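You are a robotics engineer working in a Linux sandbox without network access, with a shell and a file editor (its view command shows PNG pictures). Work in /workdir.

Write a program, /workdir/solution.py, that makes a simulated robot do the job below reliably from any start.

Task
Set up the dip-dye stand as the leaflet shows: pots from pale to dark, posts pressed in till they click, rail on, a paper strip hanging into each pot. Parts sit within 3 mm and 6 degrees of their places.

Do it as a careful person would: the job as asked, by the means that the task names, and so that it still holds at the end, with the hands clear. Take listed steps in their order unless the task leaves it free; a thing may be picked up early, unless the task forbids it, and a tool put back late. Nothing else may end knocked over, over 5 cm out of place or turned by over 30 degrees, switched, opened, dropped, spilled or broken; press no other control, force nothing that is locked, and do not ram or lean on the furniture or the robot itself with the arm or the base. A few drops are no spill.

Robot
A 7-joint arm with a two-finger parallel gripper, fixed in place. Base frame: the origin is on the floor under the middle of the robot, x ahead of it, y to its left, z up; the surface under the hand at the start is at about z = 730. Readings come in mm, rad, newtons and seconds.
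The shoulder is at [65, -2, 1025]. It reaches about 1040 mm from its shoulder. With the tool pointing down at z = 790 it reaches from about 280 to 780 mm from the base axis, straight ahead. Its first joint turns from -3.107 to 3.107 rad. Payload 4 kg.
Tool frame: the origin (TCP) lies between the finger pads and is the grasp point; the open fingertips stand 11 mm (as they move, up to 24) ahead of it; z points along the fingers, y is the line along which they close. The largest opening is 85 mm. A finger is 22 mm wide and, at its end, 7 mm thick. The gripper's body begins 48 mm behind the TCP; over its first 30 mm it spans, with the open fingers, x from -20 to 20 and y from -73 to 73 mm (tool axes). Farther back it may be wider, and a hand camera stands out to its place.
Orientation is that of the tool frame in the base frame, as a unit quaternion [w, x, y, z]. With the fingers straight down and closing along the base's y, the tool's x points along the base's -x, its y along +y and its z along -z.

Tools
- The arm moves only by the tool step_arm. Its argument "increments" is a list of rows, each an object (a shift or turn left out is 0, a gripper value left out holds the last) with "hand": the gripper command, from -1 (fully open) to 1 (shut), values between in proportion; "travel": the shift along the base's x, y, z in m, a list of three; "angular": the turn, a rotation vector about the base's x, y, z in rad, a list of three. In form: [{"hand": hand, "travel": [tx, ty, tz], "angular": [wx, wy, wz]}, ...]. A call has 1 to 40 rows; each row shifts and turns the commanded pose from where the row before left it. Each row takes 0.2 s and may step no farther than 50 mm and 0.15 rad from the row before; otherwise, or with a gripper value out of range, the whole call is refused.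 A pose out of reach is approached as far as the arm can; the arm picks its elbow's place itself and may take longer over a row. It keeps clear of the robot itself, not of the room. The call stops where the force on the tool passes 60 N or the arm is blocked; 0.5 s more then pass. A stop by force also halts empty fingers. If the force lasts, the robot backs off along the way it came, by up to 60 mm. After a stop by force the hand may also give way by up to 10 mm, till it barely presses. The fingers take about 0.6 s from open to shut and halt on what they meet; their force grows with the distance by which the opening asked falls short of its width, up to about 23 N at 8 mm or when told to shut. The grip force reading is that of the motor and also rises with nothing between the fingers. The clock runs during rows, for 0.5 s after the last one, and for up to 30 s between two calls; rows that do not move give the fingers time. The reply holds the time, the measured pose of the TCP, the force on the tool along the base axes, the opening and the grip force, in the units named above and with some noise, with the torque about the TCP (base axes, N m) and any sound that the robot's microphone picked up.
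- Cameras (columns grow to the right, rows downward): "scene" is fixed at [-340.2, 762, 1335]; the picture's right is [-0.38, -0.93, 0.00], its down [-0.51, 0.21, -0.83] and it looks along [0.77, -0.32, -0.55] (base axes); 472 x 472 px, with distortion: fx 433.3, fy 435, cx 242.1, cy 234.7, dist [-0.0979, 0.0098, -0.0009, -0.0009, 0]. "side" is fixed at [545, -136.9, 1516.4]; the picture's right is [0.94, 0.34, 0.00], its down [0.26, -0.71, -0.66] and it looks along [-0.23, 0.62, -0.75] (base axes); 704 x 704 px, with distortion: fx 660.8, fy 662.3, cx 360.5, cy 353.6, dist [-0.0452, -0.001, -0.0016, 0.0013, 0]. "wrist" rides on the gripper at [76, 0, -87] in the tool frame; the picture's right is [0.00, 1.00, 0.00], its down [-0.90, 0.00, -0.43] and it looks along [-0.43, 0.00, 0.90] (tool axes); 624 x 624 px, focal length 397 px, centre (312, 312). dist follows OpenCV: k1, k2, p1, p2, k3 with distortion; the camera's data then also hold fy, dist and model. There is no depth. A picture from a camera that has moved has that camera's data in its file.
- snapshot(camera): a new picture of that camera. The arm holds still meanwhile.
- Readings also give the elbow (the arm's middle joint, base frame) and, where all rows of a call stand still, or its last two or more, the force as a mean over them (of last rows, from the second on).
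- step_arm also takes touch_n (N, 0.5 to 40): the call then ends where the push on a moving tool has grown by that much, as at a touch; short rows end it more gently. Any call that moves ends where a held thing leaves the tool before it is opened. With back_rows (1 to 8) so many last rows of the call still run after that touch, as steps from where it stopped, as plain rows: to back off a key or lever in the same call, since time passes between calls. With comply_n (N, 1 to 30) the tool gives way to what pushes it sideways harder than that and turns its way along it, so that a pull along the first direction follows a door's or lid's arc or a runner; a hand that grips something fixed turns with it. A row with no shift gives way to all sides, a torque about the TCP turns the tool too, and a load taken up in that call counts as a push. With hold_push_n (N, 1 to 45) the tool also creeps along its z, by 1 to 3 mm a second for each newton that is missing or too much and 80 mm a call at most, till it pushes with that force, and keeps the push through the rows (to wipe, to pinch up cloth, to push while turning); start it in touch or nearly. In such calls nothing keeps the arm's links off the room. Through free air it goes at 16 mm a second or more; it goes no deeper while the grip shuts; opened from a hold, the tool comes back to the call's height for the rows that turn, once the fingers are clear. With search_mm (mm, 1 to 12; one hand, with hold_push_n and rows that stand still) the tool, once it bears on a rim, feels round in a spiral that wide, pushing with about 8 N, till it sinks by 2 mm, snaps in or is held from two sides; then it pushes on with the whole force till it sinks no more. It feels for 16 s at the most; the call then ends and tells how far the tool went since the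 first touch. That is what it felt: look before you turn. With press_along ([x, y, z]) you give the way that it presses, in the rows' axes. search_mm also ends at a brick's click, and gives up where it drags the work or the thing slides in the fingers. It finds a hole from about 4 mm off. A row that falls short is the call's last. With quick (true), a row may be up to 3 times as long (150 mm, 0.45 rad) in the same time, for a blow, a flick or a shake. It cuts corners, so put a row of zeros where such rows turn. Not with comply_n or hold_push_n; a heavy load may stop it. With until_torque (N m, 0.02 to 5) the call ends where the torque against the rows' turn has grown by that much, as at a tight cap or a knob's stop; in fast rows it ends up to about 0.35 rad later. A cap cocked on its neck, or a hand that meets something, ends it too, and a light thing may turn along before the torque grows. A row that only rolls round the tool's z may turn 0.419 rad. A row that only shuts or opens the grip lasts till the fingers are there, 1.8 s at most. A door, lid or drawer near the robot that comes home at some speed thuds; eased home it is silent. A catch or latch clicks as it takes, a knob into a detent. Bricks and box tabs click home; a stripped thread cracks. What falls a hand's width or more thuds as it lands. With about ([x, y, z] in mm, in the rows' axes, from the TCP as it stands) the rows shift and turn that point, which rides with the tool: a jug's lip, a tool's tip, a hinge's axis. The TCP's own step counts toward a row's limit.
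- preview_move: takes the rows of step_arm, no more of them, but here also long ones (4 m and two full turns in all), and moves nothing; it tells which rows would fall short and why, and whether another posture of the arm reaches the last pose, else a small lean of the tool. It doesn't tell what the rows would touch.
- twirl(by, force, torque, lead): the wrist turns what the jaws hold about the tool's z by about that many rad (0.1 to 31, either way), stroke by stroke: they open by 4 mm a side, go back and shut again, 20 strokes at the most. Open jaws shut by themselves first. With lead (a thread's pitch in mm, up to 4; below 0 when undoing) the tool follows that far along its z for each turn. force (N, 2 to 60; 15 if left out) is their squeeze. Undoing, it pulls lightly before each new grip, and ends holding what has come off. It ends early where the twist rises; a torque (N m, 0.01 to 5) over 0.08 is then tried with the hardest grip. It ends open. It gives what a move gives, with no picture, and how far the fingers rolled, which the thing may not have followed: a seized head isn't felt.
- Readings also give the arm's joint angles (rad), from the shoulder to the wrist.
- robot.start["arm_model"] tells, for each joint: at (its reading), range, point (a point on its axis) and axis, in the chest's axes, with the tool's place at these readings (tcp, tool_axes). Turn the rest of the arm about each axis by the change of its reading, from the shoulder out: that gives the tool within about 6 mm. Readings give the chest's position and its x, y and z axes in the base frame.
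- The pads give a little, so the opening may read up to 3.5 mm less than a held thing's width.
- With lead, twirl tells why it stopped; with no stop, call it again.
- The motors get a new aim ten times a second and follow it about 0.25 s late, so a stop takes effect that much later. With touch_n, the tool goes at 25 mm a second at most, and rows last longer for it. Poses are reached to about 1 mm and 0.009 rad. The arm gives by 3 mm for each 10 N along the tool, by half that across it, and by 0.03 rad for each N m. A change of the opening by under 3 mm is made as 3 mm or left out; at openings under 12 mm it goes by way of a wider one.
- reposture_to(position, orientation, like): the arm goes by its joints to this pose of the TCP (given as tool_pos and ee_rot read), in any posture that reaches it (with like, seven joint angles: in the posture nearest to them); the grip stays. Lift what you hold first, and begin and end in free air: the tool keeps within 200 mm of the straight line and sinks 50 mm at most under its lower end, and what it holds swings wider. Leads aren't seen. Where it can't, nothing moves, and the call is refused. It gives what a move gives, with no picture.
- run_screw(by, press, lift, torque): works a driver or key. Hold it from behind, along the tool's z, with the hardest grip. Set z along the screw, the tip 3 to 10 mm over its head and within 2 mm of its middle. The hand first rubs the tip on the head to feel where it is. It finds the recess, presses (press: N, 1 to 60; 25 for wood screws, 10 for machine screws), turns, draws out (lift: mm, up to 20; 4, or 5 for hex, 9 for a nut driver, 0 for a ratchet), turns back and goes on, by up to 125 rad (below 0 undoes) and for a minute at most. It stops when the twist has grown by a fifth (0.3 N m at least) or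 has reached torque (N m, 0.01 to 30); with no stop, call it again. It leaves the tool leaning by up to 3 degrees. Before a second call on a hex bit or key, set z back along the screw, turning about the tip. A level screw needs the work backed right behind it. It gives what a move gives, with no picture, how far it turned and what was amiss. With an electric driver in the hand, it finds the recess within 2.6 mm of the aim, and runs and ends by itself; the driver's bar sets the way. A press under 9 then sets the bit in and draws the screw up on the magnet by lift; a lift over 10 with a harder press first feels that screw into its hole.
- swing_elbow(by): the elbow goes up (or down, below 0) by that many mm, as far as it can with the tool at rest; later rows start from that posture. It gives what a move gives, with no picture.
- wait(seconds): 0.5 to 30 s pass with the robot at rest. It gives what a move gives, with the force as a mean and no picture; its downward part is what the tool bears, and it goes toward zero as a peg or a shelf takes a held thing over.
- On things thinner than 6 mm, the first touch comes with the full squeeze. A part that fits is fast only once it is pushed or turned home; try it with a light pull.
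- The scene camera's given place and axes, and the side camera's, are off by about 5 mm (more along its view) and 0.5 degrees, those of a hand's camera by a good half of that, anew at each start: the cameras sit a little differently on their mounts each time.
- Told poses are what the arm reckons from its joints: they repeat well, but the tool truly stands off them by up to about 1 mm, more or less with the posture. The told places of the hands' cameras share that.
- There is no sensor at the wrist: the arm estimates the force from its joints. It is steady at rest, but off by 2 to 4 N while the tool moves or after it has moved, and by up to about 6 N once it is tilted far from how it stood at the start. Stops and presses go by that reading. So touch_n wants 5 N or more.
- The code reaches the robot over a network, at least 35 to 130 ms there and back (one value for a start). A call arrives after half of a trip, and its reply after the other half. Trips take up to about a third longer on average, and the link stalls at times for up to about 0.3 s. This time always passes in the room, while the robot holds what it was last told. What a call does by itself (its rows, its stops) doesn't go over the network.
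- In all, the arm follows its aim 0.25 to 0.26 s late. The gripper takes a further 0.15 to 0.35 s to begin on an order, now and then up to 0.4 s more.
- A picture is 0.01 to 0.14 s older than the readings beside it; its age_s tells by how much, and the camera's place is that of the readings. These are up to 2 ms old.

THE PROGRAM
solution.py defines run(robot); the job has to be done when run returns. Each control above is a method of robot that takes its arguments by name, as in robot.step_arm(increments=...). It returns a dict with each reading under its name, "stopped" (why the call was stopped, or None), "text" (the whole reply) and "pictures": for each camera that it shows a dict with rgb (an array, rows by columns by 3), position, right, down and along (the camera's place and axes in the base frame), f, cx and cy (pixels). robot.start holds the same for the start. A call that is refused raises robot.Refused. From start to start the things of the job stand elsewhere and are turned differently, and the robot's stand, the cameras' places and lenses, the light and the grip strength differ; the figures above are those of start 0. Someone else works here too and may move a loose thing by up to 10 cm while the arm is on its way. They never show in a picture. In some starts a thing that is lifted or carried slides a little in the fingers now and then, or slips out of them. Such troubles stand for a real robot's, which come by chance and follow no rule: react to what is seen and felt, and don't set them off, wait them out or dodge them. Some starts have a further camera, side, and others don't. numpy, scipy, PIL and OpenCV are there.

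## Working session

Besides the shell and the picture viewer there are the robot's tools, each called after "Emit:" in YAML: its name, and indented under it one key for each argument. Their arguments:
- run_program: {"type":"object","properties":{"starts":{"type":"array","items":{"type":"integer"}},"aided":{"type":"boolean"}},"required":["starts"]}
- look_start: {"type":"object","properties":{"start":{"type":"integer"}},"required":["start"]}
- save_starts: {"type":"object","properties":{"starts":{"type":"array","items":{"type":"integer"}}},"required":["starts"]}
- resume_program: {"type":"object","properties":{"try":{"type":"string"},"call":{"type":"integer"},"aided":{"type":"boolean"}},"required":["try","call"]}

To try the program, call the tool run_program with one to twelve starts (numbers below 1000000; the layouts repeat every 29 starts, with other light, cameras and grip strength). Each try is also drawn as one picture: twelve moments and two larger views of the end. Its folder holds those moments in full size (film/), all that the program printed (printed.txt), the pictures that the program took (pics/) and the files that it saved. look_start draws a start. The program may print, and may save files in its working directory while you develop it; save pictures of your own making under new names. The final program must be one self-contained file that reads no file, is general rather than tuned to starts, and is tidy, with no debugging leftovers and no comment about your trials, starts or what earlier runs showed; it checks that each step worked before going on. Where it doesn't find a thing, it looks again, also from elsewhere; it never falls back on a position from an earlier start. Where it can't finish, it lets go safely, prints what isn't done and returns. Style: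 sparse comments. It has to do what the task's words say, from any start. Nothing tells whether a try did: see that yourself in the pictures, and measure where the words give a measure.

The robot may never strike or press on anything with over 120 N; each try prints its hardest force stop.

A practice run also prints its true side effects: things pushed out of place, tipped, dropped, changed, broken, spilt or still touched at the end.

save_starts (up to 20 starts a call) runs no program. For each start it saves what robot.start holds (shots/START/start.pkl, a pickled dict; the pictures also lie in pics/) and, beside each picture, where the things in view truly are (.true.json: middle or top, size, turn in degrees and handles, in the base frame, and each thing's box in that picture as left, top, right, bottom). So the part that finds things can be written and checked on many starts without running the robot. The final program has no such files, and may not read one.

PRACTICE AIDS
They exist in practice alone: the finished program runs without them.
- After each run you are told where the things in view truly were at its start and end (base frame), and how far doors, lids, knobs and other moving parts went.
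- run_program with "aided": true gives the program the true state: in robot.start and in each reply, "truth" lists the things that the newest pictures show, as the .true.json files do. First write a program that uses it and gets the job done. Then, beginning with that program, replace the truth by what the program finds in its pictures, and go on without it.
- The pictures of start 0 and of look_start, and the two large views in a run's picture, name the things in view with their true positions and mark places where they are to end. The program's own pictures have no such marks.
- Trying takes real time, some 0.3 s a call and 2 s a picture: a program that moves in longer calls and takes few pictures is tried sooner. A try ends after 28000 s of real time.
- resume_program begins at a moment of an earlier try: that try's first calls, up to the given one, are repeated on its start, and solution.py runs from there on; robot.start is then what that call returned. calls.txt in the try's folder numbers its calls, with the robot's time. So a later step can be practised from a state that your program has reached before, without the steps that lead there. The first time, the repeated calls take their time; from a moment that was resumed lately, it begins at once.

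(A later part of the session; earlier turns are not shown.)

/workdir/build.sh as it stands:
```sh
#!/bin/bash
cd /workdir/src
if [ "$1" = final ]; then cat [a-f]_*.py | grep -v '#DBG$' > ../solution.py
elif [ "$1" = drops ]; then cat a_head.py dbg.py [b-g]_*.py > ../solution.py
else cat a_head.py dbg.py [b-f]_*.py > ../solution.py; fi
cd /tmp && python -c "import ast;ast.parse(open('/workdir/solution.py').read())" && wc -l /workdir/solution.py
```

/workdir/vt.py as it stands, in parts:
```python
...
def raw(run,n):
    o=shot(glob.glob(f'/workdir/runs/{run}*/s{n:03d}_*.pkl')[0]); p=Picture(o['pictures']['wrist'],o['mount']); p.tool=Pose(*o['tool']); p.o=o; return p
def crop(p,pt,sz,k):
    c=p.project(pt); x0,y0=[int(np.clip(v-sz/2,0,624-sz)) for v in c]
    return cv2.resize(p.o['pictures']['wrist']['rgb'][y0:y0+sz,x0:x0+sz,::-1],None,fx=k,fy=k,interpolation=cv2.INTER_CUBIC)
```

Emit:
run_program:
  starts: [32,33,34,49,59,86]
  aided: true

```text
start 32: the program ran to its end; ended at 490 s after 281 calls; force stops 0; side effects: none; picture: runs/033_start32/film.png
truly, at the start (base frame, mm): dip stand base middle [255.0, 476.0, 743.0], turned -52.0 degrees; cream dye pot middle [151.0, 776.0, 762.0], turned -49.0 degrees; yellow dye pot middle [-14.0, 753.0, 762.0], turned -49.0 degrees; orange dye pot middle [45.0, 684.0, 762.0], turned -49.0 degrees; red dye pot middle [92.0, 844.0, 762.0], turned -49.0 degrees; brown dye pot middle [69.0, 764.0, 762.0], turned -49.0 degrees; slotted rail middle [337.0, 587.0, 736.0], turned -56.0 degrees; paper strip middle [467.0, 206.0, 796.0], turned -45.0 degrees; paper strip middle [497.0, 235.0, 796.0], turned -45.0 degrees; paper strip middle [527.0, 265.0, 796.0], turned -45.0 degrees; paper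 strip middle [556.0, 295.0, 796.0], turned -45.0 degrees; paper strip middle [586.0, 325.0, 796.0], turned -45.0 degrees; rail post middle [436.0, 306.0, 799.0], turned -45.0 degrees; rail post middle [486.0, 356.0, 799.0], turned -45.0 degrees; strip holder middle [495.0, 297.0, 780.0], turned -45.0 degrees
truly, at the end (base frame, mm): dip stand base middle [255.0, 476.0, 743.0], turned -52.0 degrees; cream dye pot middle [186.0, 564.0, 774.0], turned -4.0 degrees; yellow dye pot middle [220.0, 520.0, 774.0], turned -16.0 degrees; orange dye pot middle [256.0, 476.0, 774.0], turned -12.0 degrees; red dye pot middle [290.0, 432.0, 774.0], turned -8.0 degrees; brown dye pot middle [325.0, 388.0, 774.0], turned -9.0 degrees; slotted rail middle [255.0, 476.0, 847.0], turned -52.0 degrees; paper strip middle [187.0, 565.0, 819.0], turned -51.0 degrees; paper strip middle [221.0, 520.0, 819.0], turned -52.0 degrees; paper strip middle [256.0, 477.0, 819.0], turned -52.0 degrees; paper strip middle [289.0, 432.0, 819.0], turned -52.0 degrees; paper strip middle [325.0, 388.0, 819.0], turned -52.0 degrees; rail post middle [155.0, 603.0, 802.0], turned -36.0 degrees; rail post middle [356.0, 349.0, 802.0], turned -45.0 degrees; dip stand leaflet middle [455.0, 731.0, 863.0], turned -42.0 degrees; strip holder middle [495.0, 297.0, 780.0], turned -45.0 degrees
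TROUBLE the left post dropped
TROUBLE strip 1 dropped
The stand is set up.

start 33: the program ran to its end; ended at 481 s after 281 calls; force stops 0; side effects: none; picture: runs/033_start33/film.png
truly, at the start (base frame, mm): dip stand base middle [344.0, 406.0, 743.0], turned -50.0 degrees; cream dye pot middle [211.0, 681.0, 762.0], turned -38.0 degrees; yellow dye pot middle [54.0, 628.0, 762.0], turned -38.0 degrees; orange dye pot middle [124.0, 572.0, 762.0], turned -38.0 degrees; red dye pot middle [141.0, 737.0, 762.0], turned -38.0 degrees; brown dye pot middle [133.0, 655.0, 762.0], turned -38.0 degrees; slotted rail middle [416.0, 490.0, 736.0], turned -42.0 degrees; paper strip middle [538.0, 135.0, 796.0], turned -45.0 degrees; paper strip middle [568.0, 165.0, 796.0], turned -45.0 degrees; paper strip middle [598.0, 194.0, 796.0], turned -45.0 degrees; paper strip middle [627.0, 224.0, 796.0], turned -45.0 degrees; paper strip middle [657.0, 254.0, 796.0], turned -45.0 degrees; rail post middle [507.0, 235.0, 799.0], turned -45.0 degrees; rail post middle [556.0, 285.0, 799.0], turned -45.0 degrees; dye tray middle [133.0, 655.0, 736.0], turned -38.0 degrees
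truly, at the end (base frame, mm): dip stand base middle [344.0, 406.0, 743.0], turned -50.0 degrees; cream dye pot middle [273.0, 492.0, 774.0], turned 14.0 degrees; yellow dye pot middle [309.0, 449.0, 774.0], turned 1.0 degrees; orange dye pot middle [345.0, 407.0, 774.0], turned 8.0 degrees; red dye pot middle [381.0, 363.0, 774.0], turned 8.0 degrees; brown dye pot middle [417.0, 320.0, 774.0], turned 8.0 degrees; slotted rail middle [344.0, 407.0, 847.0], turned -50.0 degrees; paper strip middle [272.0, 494.0, 819.0], turned -50.0 degrees; paper strip middle [307.0, 450.0, 819.0], turned -50.0 degrees; paper strip middle [344.0, 407.0, 819.0], turned -50.0 degrees; paper strip middle [378.0, 364.0, 819.0], turned -50.0 degrees; paper strip middle [415.0, 322.0, 819.0], turned -50.0 degrees; rail post middle [240.0, 531.0, 802.0], turned -50.0 degrees; rail post middle [448.0, 282.0, 802.0], turned -34.0 degrees; dip stand leaflet middle [549.0, 662.0, 863.0], turned -59.0 degrees; strip holder middle [566.0, 226.0, 780.0], turned -45.0 degrees
TROUBLE the left post dropped
TROUBLE strip 5 dropped
The stand is set up.

start 34: the program ran to its end; ended at 1081 s after 392 calls; force stops 0; side effects: none; picture: runs/033_start34/film.png
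truly, at the start (base frame, mm): dip stand base middle [310.0, 512.0, 743.0], turned -37.0 degrees; cream dye pot middle [157.0, 777.0, 762.0], turned -52.0 degrees; yellow dye pot middle [-9.0, 761.0, 762.0], turned -52.0 degrees; orange dye pot middle [47.0, 690.0, 762.0], turned -52.0 degrees; red dye pot middle [101.0, 847.0, 762.0], turned -52.0 degrees; brown dye pot middle [74.0, 769.0, 762.0], turned -52.0 degrees; slotted rail middle [383.0, 609.0, 736.0], turned -39.0 degrees; paper strip middle [503.0, 241.0, 796.0], turned -45.0 degrees; paper strip middle [532.0, 271.0, 796.0], turned -45.0 degrees; paper strip middle [562.0, 301.0, 796.0], turned -45.0 degrees; paper strip middle [592.0, 330.0, 796.0], turned -45.0 degrees; paper strip middle [622.0, 360.0, 796.0], turned -45.0 degrees; rail post middle [472.0, 342.0, 799.0], turned -45.0 degrees; rail post middle [521.0, 391.0, 799.0], turned -45.0 degrees; strip holder middle [530.0, 332.0, 780.0], turned -45.0 degrees
truly, at the end (base frame, mm): dip stand base middle [310.0, 512.0, 743.0], turned -37.0 degrees; cream dye pot middle [221.0, 579.0, 774.0], turned 9.0 degrees; yellow dye pot middle [266.0, 545.0, 774.0], turned -4.0 degrees; orange dye pot middle [311.0, 512.0, 774.0], turned 1.0 degrees; red dye pot middle [355.0, 478.0, 774.0], turned 7.0 degrees; brown dye pot middle [400.0, 445.0, 774.0], turned 3.0 degrees; slotted rail middle [311.0, 512.0, 847.0], turned -37.0 degrees; paper strip middle [424.0, 346.0, 740.0], turned 133.0 degrees; paper strip middle [222.0, 580.0, 819.0], turned -37.0 degrees; paper strip middle [266.0, 545.0, 819.0], turned -36.0 degrees; paper strip middle [311.0, 512.0, 819.0], turned -37.0 degrees; paper strip middle [355.0, 479.0, 819.0], turned -37.0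 degrees; rail post middle [180.0, 609.0, 802.0], turned -30.0 degrees; rail post middle [440.0, 415.0, 802.0], turned -9.0 degrees; strip holder middle [531.0, 332.0, 780.0], turned -45.0 degrees
TROUBLE the right post dropped
TROUBLE strip 1 dropped
TROUBLE strip 5 the hand cannot get at it
Stopped: it was not found
Not done: strip 5

start 49: the program ran to its end; ended at 1444 s after 480 calls; force stops 0; side effects: dip strip3 on the floor; picture: runs/033_start49/film.png
truly, at the start (base frame, mm): dip stand base middle [241.0, 502.0, 743.0], turned -43.0 degrees; cream dye pot middle [127.0, 750.0, 762.0], turned -47.0 degrees; yellow dye pot middle [-36.0, 720.0, 762.0], turned -47.0 degrees; orange dye pot middle [25.0, 654.0, 762.0], turned -47.0 degrees; red dye pot middle [66.0, 816.0, 762.0], turned -47.0 degrees; brown dye pot middle [45.0, 735.0, 762.0], turned -47.0 degrees; slotted rail middle [351.0, 569.0, 736.0], turned -34.0 degrees; paper strip middle [465.0, 204.0, 796.0], turned -46.0 degrees; paper strip middle [496.0, 233.0, 796.0], turned -46.0 degrees; paper strip middle [526.0, 262.0, 796.0], turned -46.0 degrees; paper strip middle [557.0, 291.0, 796.0], turned -46.0 degrees; paper strip middle [587.0, 320.0, 796.0], turned -46.0 degrees; rail post middle [437.0, 305.0, 799.0], turned -46.0 degrees; rail post middle [487.0, 353.0, 799.0], turned -46.0 degrees; strip holder middle [495.0, 294.0, 780.0], turned -46.0 degrees
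truly, at the end (base frame, mm): dip stand base middle [241.0, 502.0, 743.0], turned -43.0 degrees; cream dye pot middle [159.0, 579.0, 774.0], turned 1.0 degrees; yellow dye pot middle [200.0, 541.0, 774.0], turned -7.0 degrees; orange dye pot middle [241.0, 502.0, 774.0], turned -2.0 degrees; red dye pot middle [281.0, 464.0, 774.0], turned 1.0 degrees; brown dye pot middle [322.0, 425.0, 774.0], turned -1.0 degrees; slotted rail middle [241.0, 502.0, 847.0], turned -44.0 degrees; paper strip middle [159.0, 579.0, 819.0], turned -44.0 degrees; paper strip middle [201.0, 540.0, 819.0], turned -44.0 degrees; paper strip middle [241.0, 502.0, 819.0], turned -45.0 degrees; paper strip middle [197.0, 300.0, 4.0], turned -27.0 degrees; paper strip middle [283.0, 464.0, 819.0], turned -44.0 degrees; rail post middle [358.0, 391.0, 802.0], turned -99.0 degrees; rail post middle [123.0, 614.0, 802.0], turned -39.0 degrees; strip holder middle [495.0, 293.0, 780.0], turned -46.0 degrees
TROUBLE the left post dropped
TROUBLE the left post it is not in the fingers
TROUBLE strip 4 dropped
Stopped: it was not found
Not done: strip 5

start 59: the program ran to its end; ended at 778 s after 378 calls; force stops 0; side effects: none; picture: runs/033_start59/film.png
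truly, at the start (base frame, mm): dip stand base middle [354.0, 354.0, 743.0], turned -42.0 degrees; cream dye pot middle [198.0, 613.0, 762.0], turned -51.0 degrees; yellow dye pot middle [33.0, 594.0, 762.0], turned -51.0 degrees; orange dye pot middle [90.0, 524.0, 762.0], turned -51.0 degrees; red dye pot middle [141.0, 683.0, 762.0], turned -51.0 degrees; brown dye pot middle [115.0, 604.0, 762.0], turned -51.0 degrees; slotted rail middle [424.0, 421.0, 736.0], turned -44.0 degrees; paper strip middle [540.0, 67.0, 796.0], turned -59.0 degrees; paper strip middle [576.0, 89.0, 796.0], turned -59.0 degrees; paper strip middle [612.0, 110.0, 796.0], turned -59.0 degrees; paper strip middle [648.0, 132.0, 796.0], turned -59.0 degrees; paper strip middle [684.0, 154.0, 796.0], turned -59.0 degrees; rail post middle [534.0, 172.0, 799.0], turned -59.0 degrees; rail post middle [594.0, 208.0, 799.0], turned -59.0 degrees; dip stand leaflet middle [539.0, 589.0, 863.0], turned -44.0 degrees; strip holder middle [589.0, 149.0, 780.0], turned -59.0 degrees
truly, at the end (base frame, mm): dip stand base middle [354.0, 354.0, 743.0], turned -42.0 degrees; cream dye pot middle [271.0, 429.0, 774.0], turned 21.0 degrees; yellow dye pot middle [312.0, 391.0, 774.0], turned -5.0 degrees; orange dye pot middle [354.0, 354.0, 774.0], turned 1.0 degrees; red dye pot middle [396.0, 316.0, 774.0], turned 5.0 degrees; brown dye pot middle [438.0, 279.0, 774.0], turned 3.0 degrees; slotted rail middle [353.0, 355.0, 847.0], turned -42.0 degrees; paper strip middle [270.0, 430.0, 819.0], turned -42.0 degrees; paper strip middle [312.0, 392.0, 819.0], turned -42.0 degrees; paper strip middle [353.0, 355.0, 819.0], turned -42.0 degrees; paper strip middle [395.0, 317.0, 819.0], turned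 -40.0 degrees; paper strip middle [437.0, 281.0, 819.0], turned 139.0 degrees; rail post middle [233.0, 462.0, 802.0], turned -98.0 degrees; rail post middle [475.0, 247.0, 802.0], turned -31.0 degrees; dip stand leaflet middle [539.0, 589.0, 863.0], turned -44.0 degrees; strip holder middle [589.0, 147.0, 780.0], turned -59.0 degrees
TROUBLE the brown pot it is not where it was
TROUBLE the left post dropped
TROUBLE the left post the arm was stopped on its way
TROUBLE strip 5 dropped
The stand is set up.

start 86: the program ran to its end; ended at 681 s after 308 calls; force stops 0; side effects: none; picture: runs/033_start86/film.png
truly, at the start (base frame, mm): dip stand base middle [455.0, 429.0, 743.0], turned -44.0 degrees; cream dye pot middle [351.0, 689.0, 762.0], turned -48.0 degrees; yellow dye pot middle [186.0, 663.0, 762.0], turned -48.0 degrees; orange dye pot middle [246.0, 596.0, 762.0], turned -48.0 degrees; red dye pot middle [291.0, 756.0, 762.0], turned -48.0 degrees; brown dye pot middle [269.0, 676.0, 762.0], turned -48.0 degrees; slotted rail middle [544.0, 492.0, 736.0], turned -38.0 degrees; paper strip middle [667.0, 131.0, 796.0], turned -53.0 degrees; paper strip middle [701.0, 156.0, 796.0], turned -53.0 degrees; paper strip middle [734.0, 181.0, 796.0], turned -53.0 degrees; paper strip middle [768.0, 206.0, 796.0], turned -53.0 degrees; paper strip middle [801.0, 231.0, 796.0], turned -53.0 degrees; rail post middle [651.0, 235.0, 799.0], turned -53.0 degrees; rail post middle [707.0, 277.0, 799.0], turned -53.0 degrees; strip holder middle [707.0, 217.0, 780.0], turned -53.0 degrees
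truly, at the end (base frame, mm): dip stand base middle [455.0, 429.0, 743.0], turned -44.0 degrees; cream dye pot middle [375.0, 508.0, 774.0], turned 20.0 degrees; yellow dye pot middle [415.0, 468.0, 774.0], turned 7.0 degrees; orange dye pot middle [455.0, 429.0, 774.0], turned 9.0 degrees; red dye pot middle [495.0, 390.0, 774.0], turned 14.0 degrees; brown dye pot middle [535.0, 351.0, 774.0], turned 12.0 degrees; slotted rail middle [454.0, 430.0, 847.0], turned -44.0 degrees; paper strip middle [374.0, 508.0, 819.0], turned -44.0 degrees; paper strip middle [414.0, 470.0, 819.0], turned -44.0 degrees; paper strip middle [454.0, 431.0, 819.0], turned -44.0 degrees; paper strip middle [638.0, 278.0, 750.0], turned -114.0 degrees; paper strip middle [801.0, 232.0, 796.0], turned -53.0 degrees; rail post middle [339.0, 542.0, 802.0], turned -30.0 degrees; rail post middle [571.0, 316.0, 802.0], turned -45.0 degrees; strip holder middle [707.0, 217.0, 780.0], turned -53.0 degrees; dip stand leaflet middle [694.0, 648.0, 863.0], turned -43.0 degrees
TROUBLE the orange pot it is not where it was
TROUBLE the right post dropped
TROUBLE strip 4 dropped
TROUBLE strip 4 the hand cannot get at it
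TROUBLE strip 4 the hand cannot get at it
TROUBLE strip 4 the hand cannot get at it
TROUBLE strip 4 the hand cannot get at it
TROUBLE strip 4 the hand cannot get at it
TROUBLE strip 4 it is not in the fingers
Stopped: it is not in the fingers
Not done: strip 4, strip 5
```

```bash
cd /workdir && for s in 34 86; do grep -n "DROPPED\|lay_out\|TROUBLE\|stray" runs/033_start$s/log.txt | tail -22 | sed 's/np.float64//g' | cut -c1-210; echo; done; grep -n -B12 "lay_out" runs/033_start34/log.txt | grep PIC | tail -3;  grep -n -B22 "lay_out" runs/033_start86/log.txt | grep PIC | tail -5
```

```text
275:DROPPED the right post 0 7 [241.  26. 182.]
276:TROUBLE dropped
290:   stray 111 0 [522.2 390.9 838.8] yaw -0.00 tilt 0.07 seen 1.00 sup 0.96 0.94 True TRUE rail [521.0, 391.0, 799.0] yaw -23.0 tilt 0
291:   stray 111 0 [522.2 390.9 838.8] yaw -0.00 tilt 0.06 seen 1.00 sup 0.96 0.94 True TRUE rail [521.0, 391.0, 799.0] yaw -23.0 tilt 0
377:DROPPED strip 1 6 17 [120. -58. 244.]
378:TROUBLE dropped
389:   stray 25 1 [461.9 385.2 745.7] yaw -134.62 tilt 5.18 seen 0.98 sup 0.55 0.51 True TRUE paper [424.0, 346.0, 740.0] yaw 133.0 tilt 86
390:   stray 25 1 [461.8 385.3 746.6] yaw -134.58 tilt 5.69 seen 0.98 sup 0.54 0.51 True TRUE paper [424.0, 346.0, 740.0] yaw 133.0 tilt 86
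391:   stray 25 1 [459.7 387.  751.6] yaw -132.81 tilt 6.81 seen 0.98 sup 0.55 0.51 True TRUE paper [424.0, 346.0, 740.0] yaw 133.0 tilt 86
582:   stray 25 1 [148.2 573.1 752.6] yaw 53.90 tilt 4.28 seen 0.68 sup 0.56 0.51 False TRUE paper [222.0, 580.0, 819.0] yaw -37.0 tilt 0
590:   stray 25 1 [463.9 384.2 741.6] yaw -135.91 tilt 1.34 seen 0.87 sup 0.55 0.5 True TRUE paper [424.0, 346.0, 740.0] yaw 133.0 tilt 86
591:   stray 25 1 [459.7 386.2 752.4] yaw -133.04 tilt 9.12 seen 0.87 sup 0.64 0.59 True TRUE paper [424.0, 346.0, 740.0] yaw 133.0 tilt 86
598:   lay_out [ 84.5 702.6 739.4] yaw 88.37 tilt 0.00 seen 0.00 sup 0.00 [10.    0.    0.17] costs 98.92092170988975 0.09109607173970558
599:TROUBLE the hand cannot get at it

603:TROUBLE the hand cannot get at it
612:   stray 25 1 [590.6 301.8 737.8] yaw -24.70 tilt 12.99 seen 1.00 sup 0.89 0.57 True TRUE paper [638.0, 278.0, 750.0] yaw -114.0 tilt 104
613:   stray 25 1 [601.7 296.6 741.3] yaw -24.57 tilt 12.17 seen 1.00 sup 0.64 0.52 True TRUE paper [638.0, 278.0, 750.0] yaw -114.0 tilt 104
614:   stray 25 1 [590.7 301.8 738.1] yaw -24.69 tilt 12.80 seen 1.00 sup 0.90 0.58 True TRUE paper [638.0, 278.0, 750.0] yaw -114.0 tilt 104
615:   stray 25 1 [601.7 296.6 741.3] yaw -24.57 tilt 12.20 seen 1.00 sup 0.64 0.52 True TRUE paper [638.0, 278.0, 750.0] yaw -114.0 tilt 104
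616:   stray 25 1 [590.7 301.8 738.1] yaw -24.69 tilt 12.79 seen 1.00 sup 0.91 0.59 True TRUE paper [638.0, 278.0, 750.0] yaw -114.0 tilt 104
617:   stray 25 1 [590.6 301.8 737.9] yaw -24.69 tilt 12.87 seen 1.00 sup 0.91 0.59 True TRUE paper [638.0, 278.0, 750.0] yaw -114.0 tilt 104
618:   stray 25 1 [703.  250.4 768. ] yaw 155.56 tilt 15.05 seen 1.00 sup 0.60 0.58 True TRUE paper [638.0, 278.0, 750.0] yaw -114.0 tilt 104
619:   stray 25 1 [590.4 302.1 737.5] yaw -24.75 tilt 13.43 seen 1.00 sup 0.84 0.52 True TRUE paper [638.0, 278.0, 750.0] yaw -114.0 tilt 104
620:   stray 25 1 [590.7 301.8 738.1] yaw -24.68 tilt 12.79 seen 1.00 sup 0.91 0.59 True TRUE paper [638.0, 278.0, 750.0] yaw -114.0 tilt 104
621:   stray 25 1 [703.7 250.  766.5] yaw 155.47 tilt 13.75 seen 1.00 sup 0.60 0.58 True TRUE paper [638.0, 278.0, 750.0] yaw -114.0 tilt 104
622:   stray 25 2 [595.7 308.5 728.7] yaw -23.98 tilt 12.47 seen 1.00 sup 0.56 0.53 True TRUE paper [638.0, 278.0, 750.0] yaw -114.0 tilt 104
623:   stray 25 2 [595.7 308.5 728.9] yaw -23.96 tilt 12.34 seen 1.00 sup 0.55 0.52 True TRUE paper [638.0, 278.0, 750.0] yaw -114.0 tilt 104
632:   lay_out [241.6 644.  739.7] yaw 76.49 tilt 0.00 seen 0.00 sup 0.00 [10.  0.  0.] costs 89.40427066930184 4.0180925253707755e-10
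633:TROUBLE the hand cannot get at it
642:   stray 25 1 [685.8 258.  761.7] yaw 155.57 tilt 12.89 seen 1.00 sup 0.54 0.52 True TRUE paper [638.0, 278.0, 750.0] yaw -114.0 tilt 104
643:   stray 25 1 [702.9 250.1 769. ] yaw 155.47 tilt 15.39 seen 1.00 sup 0.62 0.59 True TRUE paper [638.0, 278.0, 750.0] yaw -114.0 tilt 104
644:   stray 25 1 [702.9 250.1 768.9] yaw 155.46 tilt 15.22 seen 1.00 sup 0.60 0.58 True TRUE paper [638.0, 278.0, 750.0] yaw -114.0 tilt 104
645:   stray 25 1 [703.4 249.8 767.3] yaw 155.46 tilt 13.78 seen 1.00 sup 0.57 0.55 True TRUE paper [638.0, 278.0, 750.0] yaw -114.0 tilt 104
646:   stray 25 2 [596.  308.3 728.2] yaw -24.13 tilt 13.71 seen 1.00 sup 0.58 0.54 True TRUE paper [638.0, 278.0, 750.0] yaw -114.0 tilt 104
655:   lay_out [241.5 644.1 739.7] yaw 76.51 tilt 0.00 seen 0.00 sup 0.00 [10.    0.    0.17] costs 0.5028723493944034 0.09116594822510149
664:TROUBLE it is not in the fingers

587-  PIC 100 look_at
589-  PIC 101 look_at
593-  PIC 102 look_at
625-  PIC 91 look_at
637-  PIC 92 look_at
639-  PIC 93 look_at
641-  PIC 94 look_at
648-  PIC 95 look_at
```

```bash
cd /workdir && grep -n "PIC" runs/033_start34/log.txt | awk -F: '$1>378 && $1<392' ; cat > t1.py <<'E'
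from vt import *
ims=[]
for run,ns,c in (('033_start34',(99,100,101),(424,346,740)),('033_start86',(92,93,94),(638,278,750))):
    for n in ns: ims.append(crop(raw(run,n),np.array(c,float),210,2))
cv2.imwrite('pics/v1.png',np.vstack([np.hstack(ims[:3]),np.hstack(ims[3:])]))
E
python t1.py
```

```text
383:  PIC 62 look_at
386:  PIC 63 look_at
388:  PIC 64 look_at
```

View /workdir/pics/v1.png

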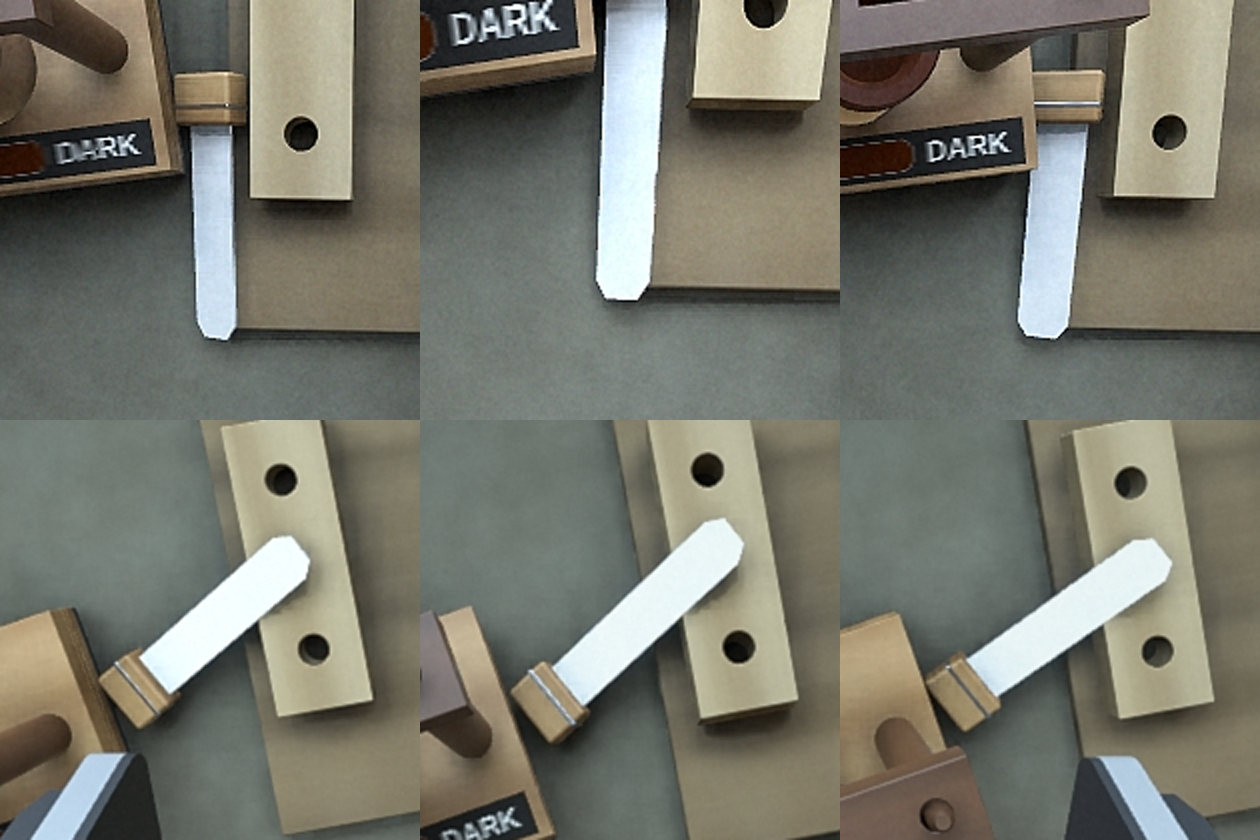

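```bash
cd /workdir && ./build.sh final && awk 'length>120{print FILENAME": "FNR}' solution.py; grep -n "log(\|DBG\|truth\|open(\|pickle\|inspect\|SKIP\|CURRENT" solution.py; python -m pyflakes solution.py 2>&1 | head; grep -n "#" solution.py | cut -c1-150
```

```text
1339 /workdir/solution.py
644:    tone = np.log(rgb + 25)
716:                + (np.log(max(rgb) / brightness) / 0.25) ** 2)
python3.13: No module named pyflakes
108:# ---- The arm
246:# ---- Shapes
247:# An edge is a row of: point, tangent, the way out of its face, and +1 or -1 if that face is the brighter or darker.
286:# Origins: the middle of the top of base, rail, pot and clip; a post's shoulder; the foot of holder and tray.
309:# What the hand keeps clear of, each by the middle of its top and its half sides: base, leaflet, table, holder.
329:# A lying part keeps its origin, with x towards its foot.
457:# ---- Seeing
692:# ---- The parts
912:# ---- The job
```

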